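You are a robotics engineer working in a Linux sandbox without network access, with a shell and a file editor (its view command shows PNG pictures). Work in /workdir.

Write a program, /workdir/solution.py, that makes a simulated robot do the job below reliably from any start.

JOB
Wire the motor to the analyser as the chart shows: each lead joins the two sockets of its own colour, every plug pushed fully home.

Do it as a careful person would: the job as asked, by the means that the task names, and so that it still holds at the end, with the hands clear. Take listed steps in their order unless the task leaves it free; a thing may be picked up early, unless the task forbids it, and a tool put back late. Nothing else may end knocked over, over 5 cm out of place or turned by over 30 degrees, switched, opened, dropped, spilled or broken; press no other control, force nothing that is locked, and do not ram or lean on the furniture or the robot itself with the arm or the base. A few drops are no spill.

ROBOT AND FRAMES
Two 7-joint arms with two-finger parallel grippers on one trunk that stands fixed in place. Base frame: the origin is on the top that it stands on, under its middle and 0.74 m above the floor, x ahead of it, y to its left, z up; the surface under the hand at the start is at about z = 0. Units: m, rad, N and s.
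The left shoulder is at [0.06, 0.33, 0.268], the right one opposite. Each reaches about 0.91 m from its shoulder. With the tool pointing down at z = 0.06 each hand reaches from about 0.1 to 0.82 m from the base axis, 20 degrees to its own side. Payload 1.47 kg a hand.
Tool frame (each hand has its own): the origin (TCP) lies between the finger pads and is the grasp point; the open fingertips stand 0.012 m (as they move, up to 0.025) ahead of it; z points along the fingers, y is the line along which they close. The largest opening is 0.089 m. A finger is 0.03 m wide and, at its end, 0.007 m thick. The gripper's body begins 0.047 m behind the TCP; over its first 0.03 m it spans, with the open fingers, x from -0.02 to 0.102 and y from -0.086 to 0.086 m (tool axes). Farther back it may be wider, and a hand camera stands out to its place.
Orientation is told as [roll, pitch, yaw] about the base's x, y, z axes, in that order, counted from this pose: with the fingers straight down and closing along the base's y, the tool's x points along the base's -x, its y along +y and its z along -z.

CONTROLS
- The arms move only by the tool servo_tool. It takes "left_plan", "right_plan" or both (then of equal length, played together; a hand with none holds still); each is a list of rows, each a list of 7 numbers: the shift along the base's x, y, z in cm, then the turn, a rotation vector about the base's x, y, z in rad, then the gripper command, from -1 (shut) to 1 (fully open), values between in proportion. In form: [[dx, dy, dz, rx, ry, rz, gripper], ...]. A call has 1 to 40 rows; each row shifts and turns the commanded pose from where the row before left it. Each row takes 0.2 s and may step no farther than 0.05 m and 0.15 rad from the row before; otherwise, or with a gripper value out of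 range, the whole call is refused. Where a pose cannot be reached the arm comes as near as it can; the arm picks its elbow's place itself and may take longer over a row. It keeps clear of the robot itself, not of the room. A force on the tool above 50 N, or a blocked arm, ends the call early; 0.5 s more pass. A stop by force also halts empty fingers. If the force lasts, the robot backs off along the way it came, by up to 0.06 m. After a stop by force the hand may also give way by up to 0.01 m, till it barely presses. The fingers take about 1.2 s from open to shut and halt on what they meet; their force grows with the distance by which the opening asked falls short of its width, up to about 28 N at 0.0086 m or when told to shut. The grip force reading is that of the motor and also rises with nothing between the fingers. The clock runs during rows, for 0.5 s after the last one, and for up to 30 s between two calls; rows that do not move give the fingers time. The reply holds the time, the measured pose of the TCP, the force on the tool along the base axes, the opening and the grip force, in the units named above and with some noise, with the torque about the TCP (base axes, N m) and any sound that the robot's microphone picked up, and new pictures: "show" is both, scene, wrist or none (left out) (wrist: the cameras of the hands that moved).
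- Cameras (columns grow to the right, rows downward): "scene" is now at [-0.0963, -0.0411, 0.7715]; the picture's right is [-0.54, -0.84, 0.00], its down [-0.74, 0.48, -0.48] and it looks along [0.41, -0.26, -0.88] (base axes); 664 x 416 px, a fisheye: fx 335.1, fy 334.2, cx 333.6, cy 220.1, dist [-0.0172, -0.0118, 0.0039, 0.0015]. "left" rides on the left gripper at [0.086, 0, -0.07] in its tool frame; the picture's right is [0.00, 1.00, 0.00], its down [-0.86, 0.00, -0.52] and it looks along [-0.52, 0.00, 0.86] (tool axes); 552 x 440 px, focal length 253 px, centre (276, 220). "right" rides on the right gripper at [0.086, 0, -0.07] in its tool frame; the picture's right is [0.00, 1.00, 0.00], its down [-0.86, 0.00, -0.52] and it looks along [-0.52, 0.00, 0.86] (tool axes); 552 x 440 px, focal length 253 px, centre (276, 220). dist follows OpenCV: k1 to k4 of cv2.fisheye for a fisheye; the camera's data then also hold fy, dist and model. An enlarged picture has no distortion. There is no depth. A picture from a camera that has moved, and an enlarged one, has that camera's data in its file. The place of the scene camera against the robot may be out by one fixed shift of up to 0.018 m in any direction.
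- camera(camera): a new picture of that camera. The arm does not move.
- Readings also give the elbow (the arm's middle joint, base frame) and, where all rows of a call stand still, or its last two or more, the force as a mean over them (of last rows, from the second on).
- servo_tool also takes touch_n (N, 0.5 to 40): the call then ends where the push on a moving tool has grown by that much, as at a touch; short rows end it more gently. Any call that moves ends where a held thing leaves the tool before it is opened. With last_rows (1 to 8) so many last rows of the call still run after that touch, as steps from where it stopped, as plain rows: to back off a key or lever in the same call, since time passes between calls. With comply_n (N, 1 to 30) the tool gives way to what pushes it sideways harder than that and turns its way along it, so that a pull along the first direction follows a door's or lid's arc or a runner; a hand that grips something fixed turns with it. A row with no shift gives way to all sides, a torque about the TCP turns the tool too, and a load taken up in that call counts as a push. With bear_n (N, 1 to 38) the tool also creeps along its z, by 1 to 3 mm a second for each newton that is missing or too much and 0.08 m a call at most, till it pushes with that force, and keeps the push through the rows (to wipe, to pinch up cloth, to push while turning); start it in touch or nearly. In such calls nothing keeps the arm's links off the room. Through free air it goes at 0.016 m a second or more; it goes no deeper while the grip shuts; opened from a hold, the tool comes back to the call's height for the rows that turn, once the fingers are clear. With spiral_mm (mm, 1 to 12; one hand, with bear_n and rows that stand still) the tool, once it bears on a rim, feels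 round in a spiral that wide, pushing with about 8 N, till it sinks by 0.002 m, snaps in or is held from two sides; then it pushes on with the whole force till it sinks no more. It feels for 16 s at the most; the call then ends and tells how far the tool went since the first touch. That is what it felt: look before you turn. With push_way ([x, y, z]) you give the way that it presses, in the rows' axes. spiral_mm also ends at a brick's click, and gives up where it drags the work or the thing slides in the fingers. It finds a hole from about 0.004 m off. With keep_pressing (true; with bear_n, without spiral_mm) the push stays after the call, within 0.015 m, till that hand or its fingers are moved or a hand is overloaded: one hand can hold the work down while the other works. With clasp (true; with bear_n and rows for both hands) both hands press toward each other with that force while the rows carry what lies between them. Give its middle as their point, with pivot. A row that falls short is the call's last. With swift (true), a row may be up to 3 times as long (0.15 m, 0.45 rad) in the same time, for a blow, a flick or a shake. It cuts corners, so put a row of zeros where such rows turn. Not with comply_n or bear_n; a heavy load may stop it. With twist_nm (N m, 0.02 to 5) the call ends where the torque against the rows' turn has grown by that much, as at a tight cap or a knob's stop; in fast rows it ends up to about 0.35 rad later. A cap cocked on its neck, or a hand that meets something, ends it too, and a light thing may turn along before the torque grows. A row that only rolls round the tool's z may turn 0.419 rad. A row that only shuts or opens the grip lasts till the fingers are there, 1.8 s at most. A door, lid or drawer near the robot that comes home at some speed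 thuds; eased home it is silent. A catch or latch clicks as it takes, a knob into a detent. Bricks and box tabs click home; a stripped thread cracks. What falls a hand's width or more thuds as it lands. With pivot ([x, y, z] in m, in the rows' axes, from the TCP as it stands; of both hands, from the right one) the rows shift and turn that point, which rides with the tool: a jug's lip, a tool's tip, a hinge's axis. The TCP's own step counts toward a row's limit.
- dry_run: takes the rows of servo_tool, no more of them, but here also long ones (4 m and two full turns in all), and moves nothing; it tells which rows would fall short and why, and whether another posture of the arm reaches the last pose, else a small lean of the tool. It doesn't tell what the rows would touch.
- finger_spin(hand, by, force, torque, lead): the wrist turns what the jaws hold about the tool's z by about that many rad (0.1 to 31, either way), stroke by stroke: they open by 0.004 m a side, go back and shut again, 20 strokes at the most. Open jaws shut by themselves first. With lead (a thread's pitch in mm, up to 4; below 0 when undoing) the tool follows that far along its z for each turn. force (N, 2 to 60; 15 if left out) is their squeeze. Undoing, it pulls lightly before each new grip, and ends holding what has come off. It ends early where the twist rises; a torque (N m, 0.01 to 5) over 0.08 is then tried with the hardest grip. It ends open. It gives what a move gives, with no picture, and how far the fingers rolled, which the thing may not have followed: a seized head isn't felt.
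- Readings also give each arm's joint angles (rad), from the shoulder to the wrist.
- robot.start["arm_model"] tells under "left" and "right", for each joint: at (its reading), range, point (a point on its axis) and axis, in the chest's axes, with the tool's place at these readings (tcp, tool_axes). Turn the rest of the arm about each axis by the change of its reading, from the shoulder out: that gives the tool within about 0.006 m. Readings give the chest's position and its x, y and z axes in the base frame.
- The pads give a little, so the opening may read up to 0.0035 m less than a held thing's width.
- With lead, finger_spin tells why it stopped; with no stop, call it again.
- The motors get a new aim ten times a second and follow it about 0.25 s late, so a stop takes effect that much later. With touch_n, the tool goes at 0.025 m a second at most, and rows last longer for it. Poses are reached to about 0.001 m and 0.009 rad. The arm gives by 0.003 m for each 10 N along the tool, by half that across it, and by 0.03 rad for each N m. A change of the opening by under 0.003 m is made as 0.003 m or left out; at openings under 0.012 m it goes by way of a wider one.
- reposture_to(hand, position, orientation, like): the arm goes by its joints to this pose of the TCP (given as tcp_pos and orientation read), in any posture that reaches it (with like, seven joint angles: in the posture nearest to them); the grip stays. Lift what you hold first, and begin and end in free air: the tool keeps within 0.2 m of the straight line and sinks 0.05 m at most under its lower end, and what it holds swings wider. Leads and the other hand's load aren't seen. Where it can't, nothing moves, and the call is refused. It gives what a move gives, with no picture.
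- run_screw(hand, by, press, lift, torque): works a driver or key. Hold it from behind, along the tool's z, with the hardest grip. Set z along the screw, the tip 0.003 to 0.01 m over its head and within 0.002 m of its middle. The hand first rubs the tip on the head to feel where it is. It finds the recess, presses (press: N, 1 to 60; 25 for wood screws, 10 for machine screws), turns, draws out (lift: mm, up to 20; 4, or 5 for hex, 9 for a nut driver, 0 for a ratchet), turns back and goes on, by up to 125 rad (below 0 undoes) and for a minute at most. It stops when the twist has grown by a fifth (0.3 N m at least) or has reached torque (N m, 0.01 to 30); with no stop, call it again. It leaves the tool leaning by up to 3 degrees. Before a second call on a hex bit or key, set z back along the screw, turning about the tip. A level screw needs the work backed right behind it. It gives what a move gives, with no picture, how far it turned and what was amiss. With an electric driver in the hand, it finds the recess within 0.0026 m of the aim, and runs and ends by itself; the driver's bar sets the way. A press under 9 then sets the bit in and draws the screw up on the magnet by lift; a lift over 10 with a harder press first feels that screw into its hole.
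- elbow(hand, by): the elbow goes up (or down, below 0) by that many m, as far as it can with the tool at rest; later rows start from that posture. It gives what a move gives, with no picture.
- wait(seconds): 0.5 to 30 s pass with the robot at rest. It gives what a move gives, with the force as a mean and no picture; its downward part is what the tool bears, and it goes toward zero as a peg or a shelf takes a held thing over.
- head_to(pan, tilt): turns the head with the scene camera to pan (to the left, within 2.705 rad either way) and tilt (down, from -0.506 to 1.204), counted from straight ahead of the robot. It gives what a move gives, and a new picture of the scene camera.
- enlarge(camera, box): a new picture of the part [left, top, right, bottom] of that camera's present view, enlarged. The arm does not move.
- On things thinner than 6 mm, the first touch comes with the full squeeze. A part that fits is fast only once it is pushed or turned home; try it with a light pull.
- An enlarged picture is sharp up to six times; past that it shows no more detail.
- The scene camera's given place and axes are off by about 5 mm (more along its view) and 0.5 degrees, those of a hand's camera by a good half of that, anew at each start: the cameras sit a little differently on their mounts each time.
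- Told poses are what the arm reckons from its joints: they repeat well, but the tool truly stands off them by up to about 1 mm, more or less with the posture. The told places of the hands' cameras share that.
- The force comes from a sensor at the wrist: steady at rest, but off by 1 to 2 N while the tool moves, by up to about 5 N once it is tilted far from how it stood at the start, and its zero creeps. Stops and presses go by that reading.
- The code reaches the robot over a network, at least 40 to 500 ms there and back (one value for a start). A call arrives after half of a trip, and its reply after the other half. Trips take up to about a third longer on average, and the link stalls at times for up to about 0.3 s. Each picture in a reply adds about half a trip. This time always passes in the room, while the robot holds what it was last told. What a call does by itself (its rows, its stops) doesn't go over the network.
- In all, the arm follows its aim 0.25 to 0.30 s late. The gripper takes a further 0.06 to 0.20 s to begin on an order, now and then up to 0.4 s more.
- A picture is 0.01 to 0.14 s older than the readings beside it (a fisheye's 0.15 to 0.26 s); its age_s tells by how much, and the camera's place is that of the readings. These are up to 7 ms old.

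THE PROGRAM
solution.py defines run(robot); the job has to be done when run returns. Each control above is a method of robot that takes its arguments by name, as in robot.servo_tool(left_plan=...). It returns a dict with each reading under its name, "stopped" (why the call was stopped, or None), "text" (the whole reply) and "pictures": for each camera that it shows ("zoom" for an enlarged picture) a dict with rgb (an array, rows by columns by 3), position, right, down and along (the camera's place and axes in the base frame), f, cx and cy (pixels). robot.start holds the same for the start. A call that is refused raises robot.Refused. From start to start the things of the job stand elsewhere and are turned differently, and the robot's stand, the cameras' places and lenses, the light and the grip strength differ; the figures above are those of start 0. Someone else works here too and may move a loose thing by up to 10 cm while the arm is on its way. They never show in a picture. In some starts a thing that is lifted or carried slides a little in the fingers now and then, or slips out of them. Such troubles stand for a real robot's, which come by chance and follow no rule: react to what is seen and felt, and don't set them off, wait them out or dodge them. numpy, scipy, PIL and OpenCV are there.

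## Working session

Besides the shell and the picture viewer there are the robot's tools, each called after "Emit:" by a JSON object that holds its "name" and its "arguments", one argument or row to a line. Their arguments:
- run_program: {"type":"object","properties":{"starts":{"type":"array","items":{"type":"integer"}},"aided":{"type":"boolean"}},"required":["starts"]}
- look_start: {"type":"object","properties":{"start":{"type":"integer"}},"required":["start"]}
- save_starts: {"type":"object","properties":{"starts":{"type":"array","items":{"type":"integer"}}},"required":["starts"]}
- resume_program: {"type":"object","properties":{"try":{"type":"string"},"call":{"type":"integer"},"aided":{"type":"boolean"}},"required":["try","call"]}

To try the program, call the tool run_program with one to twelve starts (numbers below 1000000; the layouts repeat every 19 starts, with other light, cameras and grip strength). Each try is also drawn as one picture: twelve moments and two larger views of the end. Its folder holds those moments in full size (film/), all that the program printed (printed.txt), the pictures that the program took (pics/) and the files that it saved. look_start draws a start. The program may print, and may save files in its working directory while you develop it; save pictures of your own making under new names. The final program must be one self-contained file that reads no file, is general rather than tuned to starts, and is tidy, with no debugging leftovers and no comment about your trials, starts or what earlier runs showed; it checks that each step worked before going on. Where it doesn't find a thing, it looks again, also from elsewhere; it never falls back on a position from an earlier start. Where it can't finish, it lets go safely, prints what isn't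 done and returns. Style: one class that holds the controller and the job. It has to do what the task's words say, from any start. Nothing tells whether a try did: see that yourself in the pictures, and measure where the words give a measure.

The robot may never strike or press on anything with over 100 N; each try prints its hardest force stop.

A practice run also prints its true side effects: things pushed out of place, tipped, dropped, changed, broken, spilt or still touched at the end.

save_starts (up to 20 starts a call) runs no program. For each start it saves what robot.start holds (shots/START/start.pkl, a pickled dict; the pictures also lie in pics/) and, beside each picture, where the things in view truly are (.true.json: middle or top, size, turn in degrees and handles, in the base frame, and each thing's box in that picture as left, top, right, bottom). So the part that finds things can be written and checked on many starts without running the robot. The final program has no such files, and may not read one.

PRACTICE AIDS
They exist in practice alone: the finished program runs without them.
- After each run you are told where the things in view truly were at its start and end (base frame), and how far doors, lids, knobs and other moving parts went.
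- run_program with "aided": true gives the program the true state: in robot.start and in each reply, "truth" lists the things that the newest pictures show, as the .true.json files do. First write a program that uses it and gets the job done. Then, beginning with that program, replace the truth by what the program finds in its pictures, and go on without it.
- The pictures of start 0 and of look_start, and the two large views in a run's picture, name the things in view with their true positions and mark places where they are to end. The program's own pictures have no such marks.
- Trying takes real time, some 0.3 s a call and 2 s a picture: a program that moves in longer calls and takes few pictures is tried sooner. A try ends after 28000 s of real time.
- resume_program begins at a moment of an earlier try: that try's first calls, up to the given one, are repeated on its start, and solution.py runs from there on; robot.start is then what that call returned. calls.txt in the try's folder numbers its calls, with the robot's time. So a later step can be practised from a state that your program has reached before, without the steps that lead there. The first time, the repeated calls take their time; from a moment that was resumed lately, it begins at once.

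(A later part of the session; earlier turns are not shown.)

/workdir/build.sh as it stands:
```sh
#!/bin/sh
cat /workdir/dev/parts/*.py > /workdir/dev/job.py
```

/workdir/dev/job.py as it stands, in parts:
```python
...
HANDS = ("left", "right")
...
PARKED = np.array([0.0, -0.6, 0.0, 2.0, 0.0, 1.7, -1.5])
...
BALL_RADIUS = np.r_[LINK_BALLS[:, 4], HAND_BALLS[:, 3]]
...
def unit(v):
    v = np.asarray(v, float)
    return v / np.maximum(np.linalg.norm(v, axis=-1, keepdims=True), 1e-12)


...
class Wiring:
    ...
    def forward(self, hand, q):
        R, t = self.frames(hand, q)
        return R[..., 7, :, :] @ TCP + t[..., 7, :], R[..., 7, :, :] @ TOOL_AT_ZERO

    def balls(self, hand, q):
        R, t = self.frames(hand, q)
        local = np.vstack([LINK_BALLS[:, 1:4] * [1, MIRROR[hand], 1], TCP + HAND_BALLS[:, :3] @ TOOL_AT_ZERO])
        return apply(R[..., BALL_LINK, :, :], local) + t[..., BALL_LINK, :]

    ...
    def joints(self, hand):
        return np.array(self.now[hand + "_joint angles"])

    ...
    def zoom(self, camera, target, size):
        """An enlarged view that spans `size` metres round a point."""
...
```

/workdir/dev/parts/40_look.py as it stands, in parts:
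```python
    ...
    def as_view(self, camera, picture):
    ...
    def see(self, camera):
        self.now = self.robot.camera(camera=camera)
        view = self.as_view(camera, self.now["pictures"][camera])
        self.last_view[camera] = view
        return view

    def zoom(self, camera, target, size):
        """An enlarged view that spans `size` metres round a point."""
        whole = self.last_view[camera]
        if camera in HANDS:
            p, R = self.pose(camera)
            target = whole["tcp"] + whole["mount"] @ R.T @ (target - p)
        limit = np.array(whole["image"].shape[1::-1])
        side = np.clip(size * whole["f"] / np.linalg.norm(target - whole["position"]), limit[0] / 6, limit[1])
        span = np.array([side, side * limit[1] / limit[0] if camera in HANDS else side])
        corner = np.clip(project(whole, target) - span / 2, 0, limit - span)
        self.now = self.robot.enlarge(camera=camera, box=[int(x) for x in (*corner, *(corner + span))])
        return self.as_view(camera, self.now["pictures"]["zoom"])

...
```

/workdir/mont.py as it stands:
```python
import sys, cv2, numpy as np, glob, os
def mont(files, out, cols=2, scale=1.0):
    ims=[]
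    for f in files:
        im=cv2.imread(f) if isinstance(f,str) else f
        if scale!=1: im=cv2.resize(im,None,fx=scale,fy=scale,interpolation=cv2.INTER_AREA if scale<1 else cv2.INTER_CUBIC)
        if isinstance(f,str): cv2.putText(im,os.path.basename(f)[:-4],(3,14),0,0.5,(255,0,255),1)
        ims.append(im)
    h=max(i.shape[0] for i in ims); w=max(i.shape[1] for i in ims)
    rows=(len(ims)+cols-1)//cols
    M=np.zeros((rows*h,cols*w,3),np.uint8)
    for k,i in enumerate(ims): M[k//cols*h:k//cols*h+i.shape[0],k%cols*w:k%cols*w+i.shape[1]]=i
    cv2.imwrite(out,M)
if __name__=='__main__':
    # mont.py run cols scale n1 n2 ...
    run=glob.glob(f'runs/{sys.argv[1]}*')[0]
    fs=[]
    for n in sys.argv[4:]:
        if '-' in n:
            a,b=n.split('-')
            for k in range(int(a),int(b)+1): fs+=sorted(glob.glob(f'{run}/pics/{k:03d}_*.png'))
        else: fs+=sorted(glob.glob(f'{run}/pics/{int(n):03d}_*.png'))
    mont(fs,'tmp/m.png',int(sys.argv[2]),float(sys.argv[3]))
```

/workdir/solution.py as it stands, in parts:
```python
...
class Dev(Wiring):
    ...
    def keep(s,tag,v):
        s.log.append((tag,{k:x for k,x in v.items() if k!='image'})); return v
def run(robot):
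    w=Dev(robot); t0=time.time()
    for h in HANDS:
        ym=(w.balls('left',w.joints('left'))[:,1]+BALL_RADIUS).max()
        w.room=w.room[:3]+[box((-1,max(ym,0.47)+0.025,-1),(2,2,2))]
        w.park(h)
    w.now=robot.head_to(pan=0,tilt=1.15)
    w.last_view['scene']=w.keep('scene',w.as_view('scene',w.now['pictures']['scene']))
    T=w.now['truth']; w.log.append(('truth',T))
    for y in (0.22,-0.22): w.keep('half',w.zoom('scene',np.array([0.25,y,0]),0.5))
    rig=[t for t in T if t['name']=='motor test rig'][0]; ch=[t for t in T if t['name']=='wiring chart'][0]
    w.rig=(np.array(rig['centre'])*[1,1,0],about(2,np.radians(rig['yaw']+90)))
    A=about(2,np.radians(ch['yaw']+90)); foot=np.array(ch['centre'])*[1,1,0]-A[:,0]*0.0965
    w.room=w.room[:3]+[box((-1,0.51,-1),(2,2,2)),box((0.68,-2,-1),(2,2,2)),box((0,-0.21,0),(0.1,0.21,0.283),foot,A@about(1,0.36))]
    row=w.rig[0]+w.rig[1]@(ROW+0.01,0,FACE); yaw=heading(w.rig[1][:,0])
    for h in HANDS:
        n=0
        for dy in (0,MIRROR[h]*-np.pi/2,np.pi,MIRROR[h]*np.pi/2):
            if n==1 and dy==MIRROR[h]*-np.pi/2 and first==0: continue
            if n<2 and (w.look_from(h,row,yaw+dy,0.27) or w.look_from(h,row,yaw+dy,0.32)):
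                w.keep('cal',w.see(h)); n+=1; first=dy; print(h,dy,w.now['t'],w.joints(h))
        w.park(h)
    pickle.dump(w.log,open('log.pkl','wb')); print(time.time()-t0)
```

View /workdir/tmp/m.png

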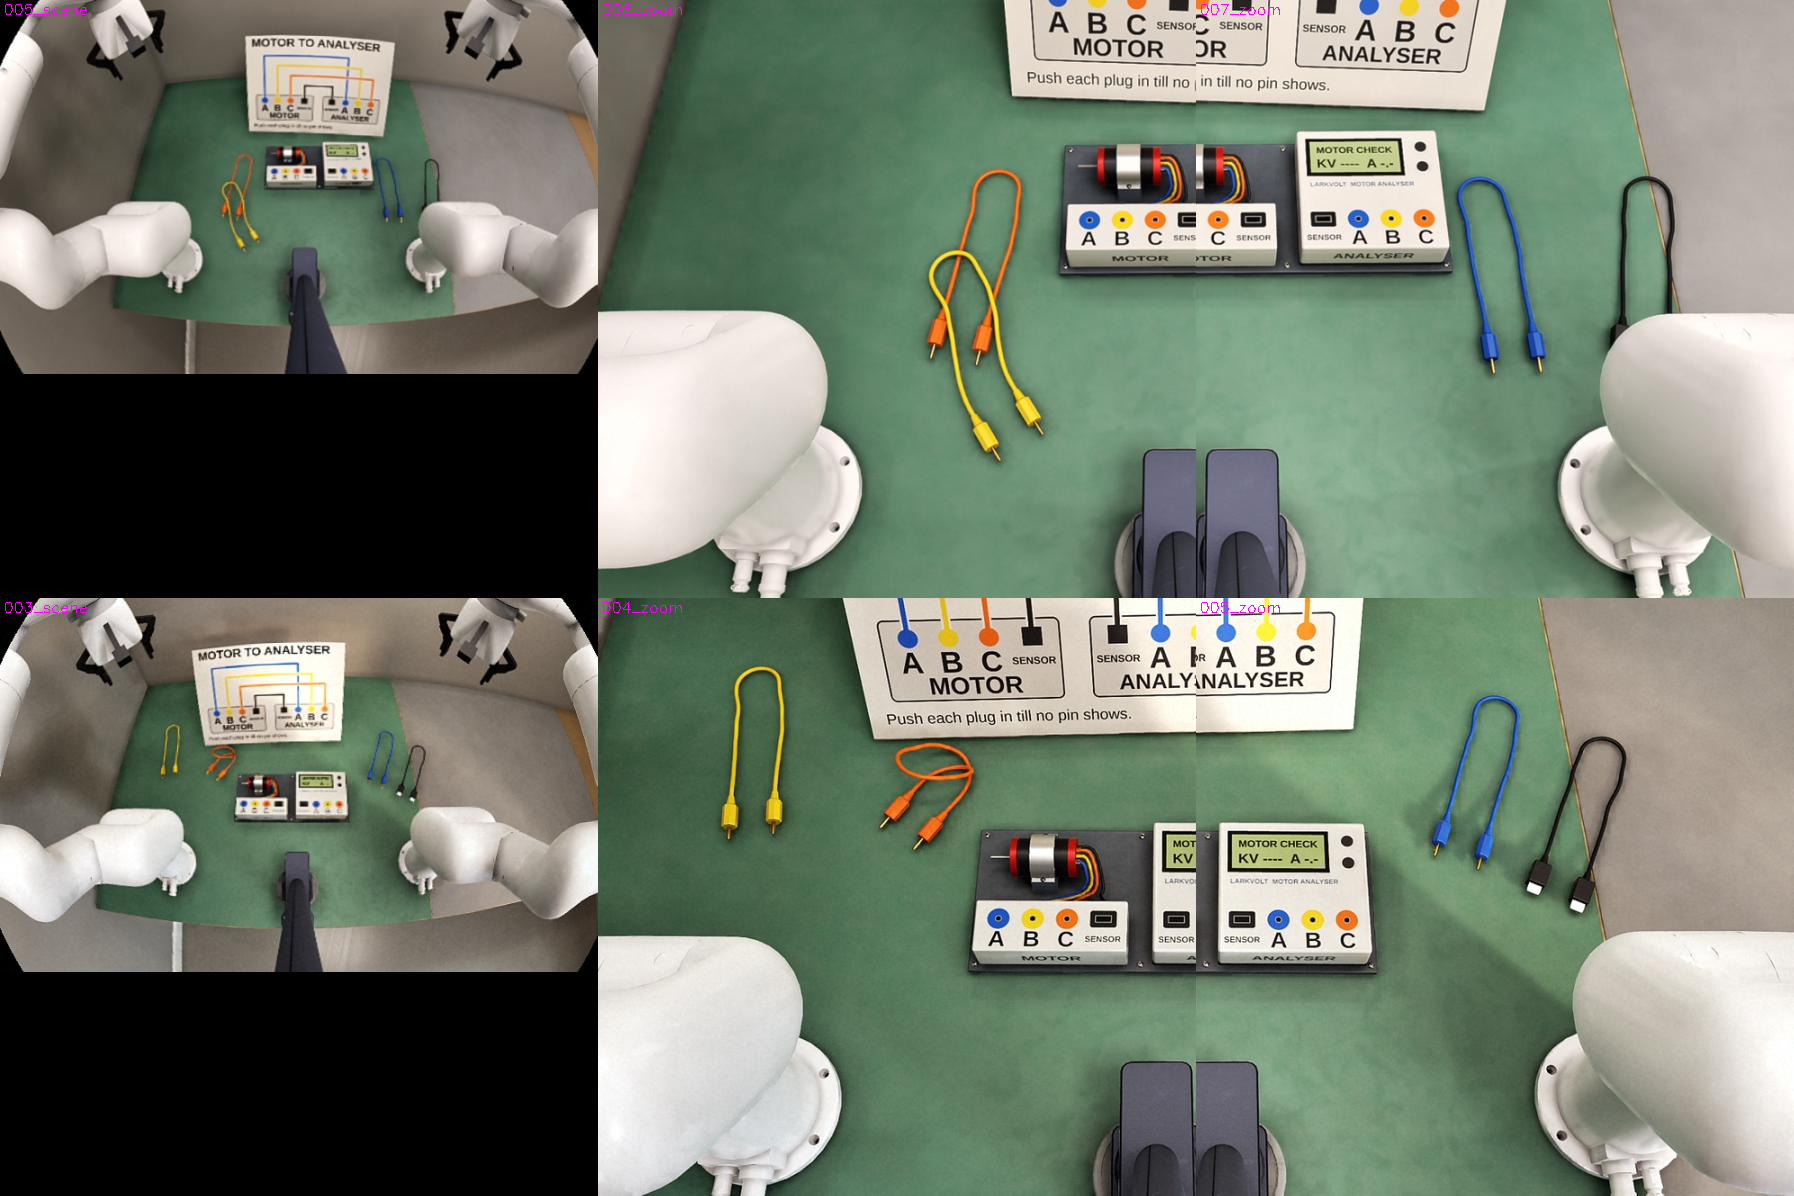

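```bash
cd /workdir; python3 - <<'E'
import sys,pickle,json,time,types; sys.path.insert(0,'dev')
from job import *
np.set_printoptions(precision=3,suppress=True,linewidth=200)
st=pickle.load(open(f'shots/0/start.pkl','rb')); w=Wiring(types.SimpleNamespace(start=st))
cam=np.array([-0.085,0,0.77])
X,Y=np.meshgrid(np.arange(0.03,0.55,0.01),np.arange(-0.44,0,0.01)); P=np.stack([X,Y,0*X],-1).reshape(-1,3); P=P[np.hypot(P[:,0]-0.06,P[:,1]+0.33)>0.075]
d=unit(P-cam)
for q1 in (1,0.5,0,-0.5,-1,-1.3,-1.57,-2):
  for q2 in (-0.6,-0.3,0,0.3):
    q=np.array([q1,q2,-q1,1.4-q2,0,1.7,-1.5]); b=w.balls('right',q)
    v=b-cam; t=d@v.T; miss=np.sqrt((v**2).sum(1)-t**2); hid=(miss<BALL_RADIUS).any(1)
    print(q1,q2,hid.sum(),'maxy',round((-b[:,1]+BALL_RADIUS).max(),3),'miny',round((-b[:,1]-BALL_RADIUS).min(),3),w.forward('right',q)[0])
E
python3 - <<'E'
import json
for s in range(19):
    T=json.load(open(f'/workdir/shots/{s}/pics/000_scene.true.json'))['things']
    print(s,[ (t['name'][:3],t['centre'][:2],t.get('yaw')) for t in T if t['name'] in('motor test rig','wiring chart')], len([t for t in T if 'plug' in t['name']]))
E
```

```text
1 -0.6 86 maxy 0.61 miny 0.226 [ 0.382 -0.342  0.345]
1 -0.3 86 maxy 0.542 miny 0.226 [ 0.456 -0.355  0.398]
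1 0 86 maxy 0.457 miny 0.216 [ 0.523 -0.33   0.452]
1 0.3 86 maxy 0.395 miny 0.131 [ 0.58  -0.262  0.488]
0.5 -0.6 91 maxy 0.549 miny 0.196 [ 0.36  -0.346  0.408]
0.5 -0.3 91 maxy 0.505 miny 0.196 [ 0.441 -0.347  0.44 ]
0.5 0 95 maxy 0.457 miny 0.196 [ 0.523 -0.33   0.452]
0.5 0.3 178 maxy 0.416 miny 0.17 [ 0.601 -0.295  0.441]
0 -0.6 190 maxy 0.457 miny 0.185 [ 0.348 -0.33   0.431]
0 -0.3 192 maxy 0.457 miny 0.185 [ 0.434 -0.33   0.454]
0 0 226 maxy 0.457 miny 0.185 [ 0.523 -0.33   0.452]
0 0.3 292 maxy 0.457 miny 0.185 [ 0.607 -0.33   0.423]
-0.5 -0.6 267 maxy 0.395 miny 0.166 [ 0.36  -0.313  0.408]
-0.5 -0.3 280 maxy 0.414 miny 0.183 [ 0.441 -0.313  0.44 ]
-0.5 0 301 maxy 0.457 miny 0.196 [ 0.523 -0.33   0.452]
-0.5 0.3 310 maxy 0.507 miny 0.196 [ 0.601 -0.365  0.441]
-1 -0.6 299 maxy 0.395 miny 0.126 [ 0.382 -0.317  0.345]
-1 -0.3 250 maxy 0.395 miny 0.174 [ 0.456 -0.305  0.398]
-1 0 240 maxy 0.457 miny 0.216 [ 0.523 -0.33   0.452]
-1 0.3 237 maxy 0.549 miny 0.226 [ 0.58  -0.397  0.488]
-1.3 -0.6 397 maxy 0.395 miny 0.11 [ 0.39  -0.331  0.294]
-1.3 -0.3 186 maxy 0.395 miny 0.174 [ 0.466 -0.306  0.365]
-1.3 0 177 maxy 0.457 miny 0.216 [ 0.523 -0.33   0.452]
-1.3 0.3 177 maxy 0.57 miny 0.251 [ 0.56  -0.413  0.527]
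-1.57 -0.6 468 maxy 0.395 miny 0.11 [ 0.39  -0.346  0.244]
-1.57 -0.3 121 maxy 0.395 miny 0.177 [ 0.473 -0.31   0.333]
-1.57 0 121 maxy 0.457 miny 0.216 [ 0.523 -0.33   0.452]
-1.57 0.3 121 maxy 0.579 miny 0.265 [ 0.537 -0.422  0.564]
-2 -0.6 278 maxy 0.422 miny 0.129 [ 0.373 -0.366  0.167]
-2 -0.3 83 maxy 0.422 miny 0.188 [ 0.478 -0.319  0.282]
-2 0 83 maxy 0.457 miny 0.216 [ 0.523 -0.33   0.452]
-2 0.3 83 maxy 0.571 miny 0.265 [ 0.495 -0.421  0.623]
0 [('wir', [0.613, -0.073], -101.0), ('mot', [0.375, -0.053], -91.0)] 8
1 [('wir', [0.56, -0.043], -92.0), ('mot', [0.341, -0.043], -89.0)] 8
2 [('wir', [0.595, -0.127], -90.0), ('mot', [0.346, -0.025], -81.0)] 8
3 [('wir', [0.531, 0.077], -88.0), ('mot', [0.25, 0.013], -91.0)] 8
4 [('mot', [0.359, -0.044], -73.0), ('wir', [0.63, -0.022], -102.0)] 8
5 [('wir', [0.575, 0.08], -81.0), ('mot', [0.323, 0.036], -94.0)] 8
6 [('wir', [0.552, -0.034], -91.0), ('mot', [0.254, -0.077], -91.0)] 7
7 [('wir', [0.519, -0.085], -79.0), ('mot', [0.214, 0.002], -78.0)] 8
8 [('wir', [0.479, -0.104], -89.0), ('mot', [0.201, -0.036], -86.0)] 8
9 [('mot', [0.372, -0.007], -91.0), ('wir', [0.604, -0.08], -99.0)] 8
10 [('mot', [0.335, -0.047], -91.0), ('wir', [0.619, 0.051], -93.0)] 8
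11 [('wir', [0.497, -0.076], -98.0), ('mot', [0.208, -0.027], -102.0)] 8
12 [('mot', [0.363, -0.051], -95.0), ('wir', [0.644, -0.029], -91.0)] 8
13 [('mot', [0.39, -0.04], -83.0), ('wir', [0.641, -0.013], -96.0)] 8
14 [('wir', [0.568, 0.014], -92.0), ('mot', [0.28, -0.044], -99.0)] 8
15 [('wir', [0.51, 0.006], -84.0), ('mot', [0.279, -0.041], -100.0)] 8
16 [('wir', [0.535, 0.06], -91.0), ('mot', [0.27, 0.008], -106.0)] 8
17 [('mot', [0.364, -0.037], -75.0), ('wir', [0.643, -0.091], -97.0)] 8
18 [('wir', [0.564, 0.11], -98.0), ('mot', [0.278, 0.03], -97.0)] 8
```

```bash
cd /workdir; sed -i 's/^PARKED = .*/PARKED = np.array([0.55, -0.24, -0.55, 1.7, -0.1, 1.65, -1.5])/' dev/parts/00_head.py; ./build.sh; python3 - <<'E'
import sys,pickle,json,time,types; sys.path.insert(0,'dev')
from job import *
np.set_printoptions(precision=3,suppress=True,linewidth=200)
for s in range(19):
    st=pickle.load(open(f'shots/{s}/start.pkl','rb')); w=Wiring(types.SimpleNamespace(start=st))
    out=[]
    for h in HANDS:
        q=w.joints(h); g=np.r_[PARKED[:6],q[6]]
        Q=np.linspace(q,g,20); b=w.balls(h,Q); p=w.forward(h,Q)[0]
        out+=[round((np.abs(b[...,1])+BALL_RADIUS).max(),3),round((np.abs(b[0,:,1])+BALL_RADIUS).max(),3),round((p[:,0]-p[0,0])[p[:,2]<0.31].max(initial=0),3)]
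    print(s,np.array(out))
print(w.forward('left',PARKED),(w.balls('left',PARKED)[:,1]+BALL_RADIUS).max())
E
python3 - <<'E'
s=open('/workdir/solution.py').read()
s=s.replace("    rig=[t","""    import json,os
    T=json.load(open('/workdir/shots/%d/pics/000_scene.true.json'%(int(os.getcwd().split('start')[-1])%19)))['things']
    rig=[t""").replace("(0.22,-0.22): w.keep('half',w.zoom('scene',np.array([0.25,y,0]),0.5))","(0.21,-0.21): w.keep('half',w.zoom('scene',np.array([0.24,y,0]),0.5))")
open('/workdir/solution.py','w').write(s)
E
```

```text
0 [0.498 0.432 0.015 0.541 0.541 0.   ]
1 [0.524 0.524 0.    0.584 0.584 0.013]
2 [0.516 0.516 0.    0.548 0.548 0.017]
3 [0.498 0.491 0.    0.498 0.486 0.   ]
4 [0.502 0.502 0.    0.576 0.576 0.   ]
5 [0.515 0.515 0.    0.517 0.517 0.   ]
6 [0.498 0.401 0.025 0.582 0.582 0.004]
7 [0.578 0.578 0.022 0.498 0.477 0.   ]
8 [0.498 0.473 0.    0.547 0.547 0.   ]
9 [0.537 0.537 0.    0.558 0.558 0.   ]
10 [0.498 0.455 0.028 0.578 0.578 0.   ]
11 [0.514 0.514 0.    0.587 0.587 0.022]
12 [0.498 0.493 0.    0.596 0.596 0.011]
13 [0.498 0.465 0.014 0.591 0.591 0.005]
14 [0.523 0.523 0.    0.561 0.561 0.021]
15 [0.498 0.476 0.    0.608 0.608 0.011]
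16 [0.567 0.567 0.    0.574 0.574 0.015]
17 [0.498 0.459 0.    0.543 0.543 0.   ]
18 [0.54  0.54  0.003 0.512 0.51  0.011]
(array([0.463, 0.369, 0.419]), array([[ 0.066, -0.998, -0.003],
       [-0.998, -0.065, -0.025],
       [ 0.025,  0.005, -1.   ]])) 0.4976611540481365
```

Emit:
{"name": "run_program", "arguments": {
  "starts": [20,21,22,26],
  "aided": true
}}

```text
start 20: the program crashed; ended at 5 s after 5 calls; force stops 0; side effects: none; picture: runs/014_start20/film.png
truly, at the start (base frame, m): blue phase lead middle [0.3, -0.241, 0.003]; blue phase plug middle [0.193, -0.224, 0.006], turned 92.0 degrees; blue phase plug middle [0.195, -0.266, 0.006], turned 92.0 degrees; yellow phase lead middle [0.217, 0.189, 0.008]; yellow phase plug middle [0.109, 0.165, 0.006], turned 123.0 degrees; yellow phase plug middle [0.132, 0.13, 0.006], turned 123.0 degrees; orange phase lead middle [0.308, 0.182, 0.003]; orange phase plug middle [0.206, 0.218, 0.006], turned 82.0 degrees; orange phase plug middle [0.2, 0.177, 0.006], turned 82.0 degrees; sensor lead middle [0.301, -0.387, 0.003]; sensor plug middle [0.204, -0.344, 0.006], turned 77.0 degrees; sensor plug middle [0.195, -0.385, 0.006], turned 77.0 degrees; wiring chart middle [0.56, -0.043, 0.133], turned -92.0 degrees; motor test rig middle [0.341, -0.043, 0.027], turned -89.0 degrees
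truly, at the end (base frame, m): blue phase lead middle [0.3, -0.241, 0.003]; blue phase plug middle [0.193, -0.224, 0.006], turned 92.0 degrees; blue phase plug middle [0.195, -0.266, 0.006], turned 92.0 degrees; yellow phase lead middle [0.217, 0.189, 0.008]; yellow phase plug middle [0.109, 0.165, 0.006], turned 123.0 degrees; yellow phase plug middle [0.132, 0.13, 0.006], turned 123.0 degrees; orange phase lead middle [0.308, 0.182, 0.003]; orange phase plug middle [0.206, 0.218, 0.006], turned 82.0 degrees; orange phase plug middle [0.2, 0.177, 0.006], turned 82.0 degrees; sensor lead middle [0.301, -0.387, 0.003]; sensor plug middle [0.204, -0.344, 0.006], turned 77.0 degrees; sensor plug middle [0.195, -0.385, 0.006], turned 77.0 degrees
Traceback (most recent call last):
  File "solution.py", line 28, in run
    if n<2 and (w.look_from(h,row,yaw+dy,0.27) or w.look_from(h,row,yaw+dy,0.32)):
                ~~~~~~~~~~~^^^^^^^^^^^^^^^^^^^
  File "/workdir/dev/job.py", line 422, in look_from
    return self.go_to(hand, target - R @ (CAMERA_PLACE + distance * unit((-0.42, 0, 1))), R)
           ~~~~~~~~~~^^^^^^^^^^^^^^^^^^^^^^^^^^^^^^^^^^^^^^^^^^^^^^^^^^^^^^^^^^^^^^^^^^^^^^^
  File "/workdir/dev/job.py", line 382, in go_to
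    spare = self.free_air(hand, postures)
  File "/workdir/dev/job.py", line 280, in free_air
    return np.minimum(self.clearance(hand, q, CORD_HEIGHT - 0.02), fingers)
                      ~~~~~~~~~~~~~~^^^^^^^^^^^^^^^^^^^^^^^^^^^^^
  File "/workdir/dev/job.py", line 251, in clearance
    others = self.balls(other, self.joints(other))
                               ~~~~~~~~~~~^^^^^^^
  File "/workdir/dev/job.py", line 303, in joints
    return np.array(self.now[hand + "_joint angles"])
                    ~~~~~~~~^^^^^^^^^^^^^^^^^^^^^^^^
KeyError: 'right_joint angles'

start 21: the program crashed; ended at 6 s after 5 calls; force stops 0; side effects: none; picture: runs/014_start21/film.png
truly, at the start (base frame, m): blue phase lead middle [0.403, -0.207, 0.003]; blue phase plug middle [0.295, -0.226, 0.006], turned 115.0 degrees; blue phase plug middle [0.312, -0.264, 0.006], turned 115.0 degrees; yellow phase lead middle [0.296, 0.229, 0.003]; yellow phase plug middle [0.191, 0.257, 0.006], turned 86.0 degrees; yellow phase plug middle [0.188, 0.215, 0.006], turned 86.0 degrees; orange phase lead middle [0.28, 0.147, 0.003]; orange phase plug middle [0.175, 0.139, 0.006], turned 99.0 degrees; orange phase plug middle [0.182, 0.098, 0.006], turned 99.0 degrees; sensor lead middle [0.45, -0.344, 0.003]; sensor plug middle [0.357, -0.356, 0.006], turned 125.0 degrees; sensor plug middle [0.381, -0.39, 0.006], turned 125.0 degrees; wiring chart middle [0.595, -0.127, 0.133], turned -90.0 degrees; motor test rig middle [0.346, -0.025, 0.027], turned -81.0 degrees
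truly, at the end (base frame, m): blue phase lead middle [0.403, -0.207, 0.003]; blue phase plug middle [0.295, -0.226, 0.006], turned 115.0 degrees; blue phase plug middle [0.312, -0.264, 0.006], turned 115.0 degrees; yellow phase lead middle [0.296, 0.229, 0.003]; yellow phase plug middle [0.191, 0.257, 0.006], turned 86.0 degrees; yellow phase plug middle [0.188, 0.215, 0.006], turned 86.0 degrees; orange phase lead middle [0.28, 0.147, 0.003]; orange phase plug middle [0.175, 0.139, 0.006], turned 99.0 degrees; orange phase plug middle [0.182, 0.098, 0.006], turned 99.0 degrees; sensor lead middle [0.45, -0.344, 0.003]; sensor plug middle [0.357, -0.356, 0.006], turned 125.0 degrees; sensor plug middle [0.381, -0.39, 0.006], turned 125.0 degrees; wiring chart middle [0.595, -0.127, 0.133], turned -90.0 degrees
Traceback (most recent call last):
  File "solution.py", line 28, in run
    if n<2 and (w.look_from(h,row,yaw+dy,0.27) or w.look_from(h,row,yaw+dy,0.32)):
                ~~~~~~~~~~~^^^^^^^^^^^^^^^^^^^
  File "/workdir/dev/job.py", line 422, in look_from
    return self.go_to(hand, target - R @ (CAMERA_PLACE + distance * unit((-0.42, 0, 1))), R)
           ~~~~~~~~~~^^^^^^^^^^^^^^^^^^^^^^^^^^^^^^^^^^^^^^^^^^^^^^^^^^^^^^^^^^^^^^^^^^^^^^^
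  File "/workdir/dev/job.py", line 382, in go_to
    spare = self.free_air(hand, postures)
  File "/workdir/dev/job.py", line 280, in free_air
    return np.minimum(self.clearance(hand, q, CORD_HEIGHT - 0.02), fingers)
                      ~~~~~~~~~~~~~~^^^^^^^^^^^^^^^^^^^^^^^^^^^^^
  File "/workdir/dev/job.py", line 251, in clearance
    others = self.balls(other, self.joints(other))
                               ~~~~~~~~~~~^^^^^^^
  File "/workdir/dev/job.py", line 303, in joints
    return np.array(self.now[hand + "_joint angles"])
                    ~~~~~~~~^^^^^^^^^^^^^^^^^^^^^^^^
KeyError: 'right_joint angles'

start 22: the program crashed; ended at 8 s after 5 calls; force stops 0; side effects: none; picture: runs/014_start22/film.png
truly, at the start (base frame, m): blue phase lead middle [0.409, -0.269, 0.003]; blue phase plug middle [0.317, -0.213, 0.006], turned 69.0 degrees; blue phase plug middle [0.302, -0.252, 0.006], turned 69.0 degrees; yellow phase lead middle [0.446, 0.405, 0.003]; yellow phase plug middle [0.338, 0.412, 0.006], turned 98.0 degrees; yellow phase plug middle [0.343, 0.37, 0.006], turned 98.0 degrees; orange phase lead middle [0.383, 0.21, 0.02]; orange phase plug middle [0.346, 0.253, 0.006], turned 56.0 degrees; orange phase plug middle [0.323, 0.218, 0.006], turned 56.0 degrees; sensor lead middle [0.36, -0.365, 0.003]; sensor plug middle [0.275, -0.301, 0.006], turned 64.0 degrees; sensor plug middle [0.257, -0.339, 0.006], turned 64.0 degrees; wiring chart middle [0.531, 0.077, 0.133], turned -88.0 degrees; motor test rig middle [0.25, 0.013, 0.027], turned -91.0 degrees
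truly, at the end (base frame, m): blue phase lead middle [0.409, -0.269, 0.003]; blue phase plug middle [0.317, -0.213, 0.006], turned 69.0 degrees; blue phase plug middle [0.302, -0.252, 0.006], turned 69.0 degrees; yellow phase lead middle [0.446, 0.405, 0.003]; yellow phase plug middle [0.338, 0.412, 0.006], turned 98.0 degrees; yellow phase plug middle [0.343, 0.37, 0.006], turned 98.0 degrees; orange phase lead middle [0.383, 0.21, 0.02]; orange phase plug middle [0.346, 0.253, 0.006], turned 56.0 degrees; orange phase plug middle [0.323, 0.218, 0.006], turned 56.0 degrees; sensor lead middle [0.36, -0.365, 0.003]; sensor plug middle [0.275, -0.301, 0.006], turned 64.0 degrees; sensor plug middle [0.257, -0.339, 0.006], turned 64.0 degrees
Traceback (most recent call last):
  File "solution.py", line 28, in run
    if n<2 and (w.look_from(h,row,yaw+dy,0.27) or w.look_from(h,row,yaw+dy,0.32)):
                ~~~~~~~~~~~^^^^^^^^^^^^^^^^^^^
  File "/workdir/dev/job.py", line 422, in look_from
    return self.go_to(hand, target - R @ (CAMERA_PLACE + distance * unit((-0.42, 0, 1))), R)
           ~~~~~~~~~~^^^^^^^^^^^^^^^^^^^^^^^^^^^^^^^^^^^^^^^^^^^^^^^^^^^^^^^^^^^^^^^^^^^^^^^
  File "/workdir/dev/job.py", line 382, in go_to
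    spare = self.free_air(hand, postures)
  File "/workdir/dev/job.py", line 280, in free_air
    return np.minimum(self.clearance(hand, q, CORD_HEIGHT - 0.02), fingers)
                      ~~~~~~~~~~~~~~^^^^^^^^^^^^^^^^^^^^^^^^^^^^^
  File "/workdir/dev/job.py", line 251, in clearance
    others = self.balls(other, self.joints(other))
                               ~~~~~~~~~~~^^^^^^^
  File "/workdir/dev/job.py", line 303, in joints
    return np.array(self.now[hand + "_joint angles"])
                    ~~~~~~~~^^^^^^^^^^^^^^^^^^^^^^^^
KeyError: 'right_joint angles'

start 26: the program crashed; ended at 7 s after 5 calls; force stops 0; side effects: none; picture: runs/014_start26/film.png
truly, at the start (base frame, m): blue phase lead middle [0.141, -0.133, 0.025]; blue phase plug middle [0.041, -0.123, 0.006], turned 97.0 degrees; blue phase plug middle [0.045, -0.165, 0.006], turned 97.0 degrees; yellow phase lead middle [0.327, 0.391, 0.003]; orange phase lead middle [0.242, 0.222, 0.003]; orange phase plug middle [0.138, 0.253, 0.006], turned 84.0 degrees; orange phase plug middle [0.134, 0.211, 0.006], turned 84.0 degrees; sensor lead middle [0.317, -0.231, 0.003]; sensor plug middle [0.218, -0.268, 0.006], turned 122.0 degrees; sensor plug middle [0.24, -0.304, 0.006], turned 122.0 degrees; wiring chart middle [0.519, -0.085, 0.133], turned -79.0 degrees; motor test rig middle [0.214, 0.002, 0.027], turned -78.0 degrees
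truly, at the end (base frame, m): blue phase lead middle [0.141, -0.133, 0.025]; blue phase plug middle [0.041, -0.123, 0.006], turned 97.0 degrees; blue phase plug middle [0.045, -0.165, 0.006], turned 97.0 degrees; yellow phase lead middle [0.327, 0.391, 0.003]; yellow phase plug middle [0.22, 0.377, 0.006], turned 109.0 degrees; yellow phase plug middle [0.233, 0.337, 0.006], turned 109.0 degrees; orange phase lead middle [0.242, 0.222, 0.003]; orange phase plug middle [0.138, 0.253, 0.006], turned 84.0 degrees; orange phase plug middle [0.134, 0.211, 0.006], turned 84.0 degrees; sensor lead middle [0.317, -0.231, 0.003]; sensor plug middle [0.218, -0.268, 0.006], turned 122.0 degrees; sensor plug middle [0.24, -0.304, 0.006], turned 122.0 degrees; wiring chart middle [0.519, -0.085, 0.133], turned -79.0 degrees
Traceback (most recent call last):
  File "solution.py", line 28, in run
    if n<2 and (w.look_from(h,row,yaw+dy,0.27) or w.look_from(h,row,yaw+dy,0.32)):
                ~~~~~~~~~~~^^^^^^^^^^^^^^^^^^^
  File "/workdir/dev/job.py", line 422, in look_from
    return self.go_to(hand, target - R @ (CAMERA_PLACE + distance * unit((-0.42, 0, 1))), R)
           ~~~~~~~~~~^^^^^^^^^^^^^^^^^^^^^^^^^^^^^^^^^^^^^^^^^^^^^^^^^^^^^^^^^^^^^^^^^^^^^^^
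  File "/workdir/dev/job.py", line 382, in go_to
    spare = self.free_air(hand, postures)
  File "/workdir/dev/job.py", line 280, in free_air
    return np.minimum(self.clearance(hand, q, CORD_HEIGHT - 0.02), fingers)
                      ~~~~~~~~~~~~~~^^^^^^^^^^^^^^^^^^^^^^^^^^^^^
  File "/workdir/dev/job.py", line 251, in clearance
    others = self.balls(other, self.joints(other))
                               ~~~~~~~~~~~^^^^^^^
  File "/workdir/dev/job.py", line 303, in joints
    return np.array(self.now[hand + "_joint angles"])
                    ~~~~~~~~^^^^^^^^^^^^^^^^^^^^^^^^
KeyError: 'right_joint angles'
```

```bash
ls /workdir/runs | tail -4
```

```text
014_start20
014_start21
014_start22
014_start26
```

```bash
cd /workdir; sed -i 's/^PARKED = .*/PARKED = np.array([0.5, -0.2, -0.45, 1.7, -0.1, 1.65, -1.5])/' dev/parts/00_head.py; python3 - <<'E'
f='/workdir/dev/parts/40_look.py'; s=open(f).read()
s=s.replace("""        self.now = self.robot.camera(camera=camera)
        view = self.as_view(camera, self.now["pictures"][camera])
        self.last_view[camera] = view
        return view
""","""        self.last_view[camera] = self.as_view(camera, self.robot.camera(camera=camera)["pictures"][camera])
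        return self.last_view[camera]
""").replace("""        self.now = self.robot.enlarge(camera=camera, box=[int(x) for x in (*corner, *(corner + span))])
        return self.as_view(camera, self.now["pictures"]["zoom"])""","""        reply = self.robot.enlarge(camera=camera, box=[int(x) for x in (*corner, *(corner + span))])
        return self.as_view(camera, reply["pictures"]["zoom"])""")
open(f,'w').write(s)
E
./build.sh
```

```text
(no output)
```

Emit:
{"name": "run_program", "arguments": {
  "starts": [26],
  "aided": true
}}

```text
start 26: the program ran to its end; ended at 29 s after 15 calls; force stops 0; side effects: none; picture: runs/015_start26/film.png
truly, at the start (base frame, m): blue phase lead middle [0.141, -0.133, 0.025]; blue phase plug middle [0.041, -0.123, 0.006], turned 97.0 degrees; blue phase plug middle [0.045, -0.165, 0.006], turned 97.0 degrees; yellow phase lead middle [0.327, 0.391, 0.003]; orange phase lead middle [0.242, 0.222, 0.003]; orange phase plug middle [0.138, 0.253, 0.006], turned 84.0 degrees; orange phase plug middle [0.134, 0.211, 0.006], turned 84.0 degrees; sensor lead middle [0.317, -0.231, 0.003]; sensor plug middle [0.218, -0.268, 0.006], turned 122.0 degrees; sensor plug middle [0.24, -0.304, 0.006], turned 122.0 degrees; wiring chart middle [0.519, -0.085, 0.133], turned -79.0 degrees; motor test rig middle [0.214, 0.002, 0.027], turned -78.0 degrees
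truly, at the end (base frame, m): blue phase lead middle [0.141, -0.133, 0.025]; blue phase plug middle [0.041, -0.123, 0.006], turned 97.0 degrees; blue phase plug middle [0.045, -0.165, 0.006], turned 97.0 degrees; yellow phase lead middle [0.327, 0.391, 0.003]; yellow phase plug middle [0.22, 0.377, 0.006], turned 109.0 degrees; yellow phase plug middle [0.233, 0.337, 0.006], turned 109.0 degrees; orange phase lead middle [0.242, 0.222, 0.003]; orange phase plug middle [0.138, 0.253, 0.006], turned 84.0 degrees; orange phase plug middle [0.134, 0.211, 0.006], turned 84.0 degrees; sensor lead middle [0.317, -0.231, 0.003]; sensor plug middle [0.218, -0.268, 0.006], turned 122.0 degrees; sensor plug middle [0.24, -0.304, 0.006], turned 122.0 degrees; wiring chart middle [0.519, -0.085, 0.133], turned -79.0 degrees
left 0 10.2 [ 1.072 -0.386  0.169  2.433  0.072  1.093 -1.737]
left 3.141592653589793 15.1 [ 0.977 -0.368  0.157  2.419  0.068  1.086  1.302]
right 0 20.2 [ 0.983 -0.447  0.234  2.473  0.113  1.11  -2.208]
right 3.141592653589793 25.2 [ 0.805 -0.38   0.318  2.416  0.136  1.093  0.831]
17.069966554641724
```

```bash
cd /workdir; python3 mont.py 015 3 0.9 1-20
```

```text
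(no output)
```

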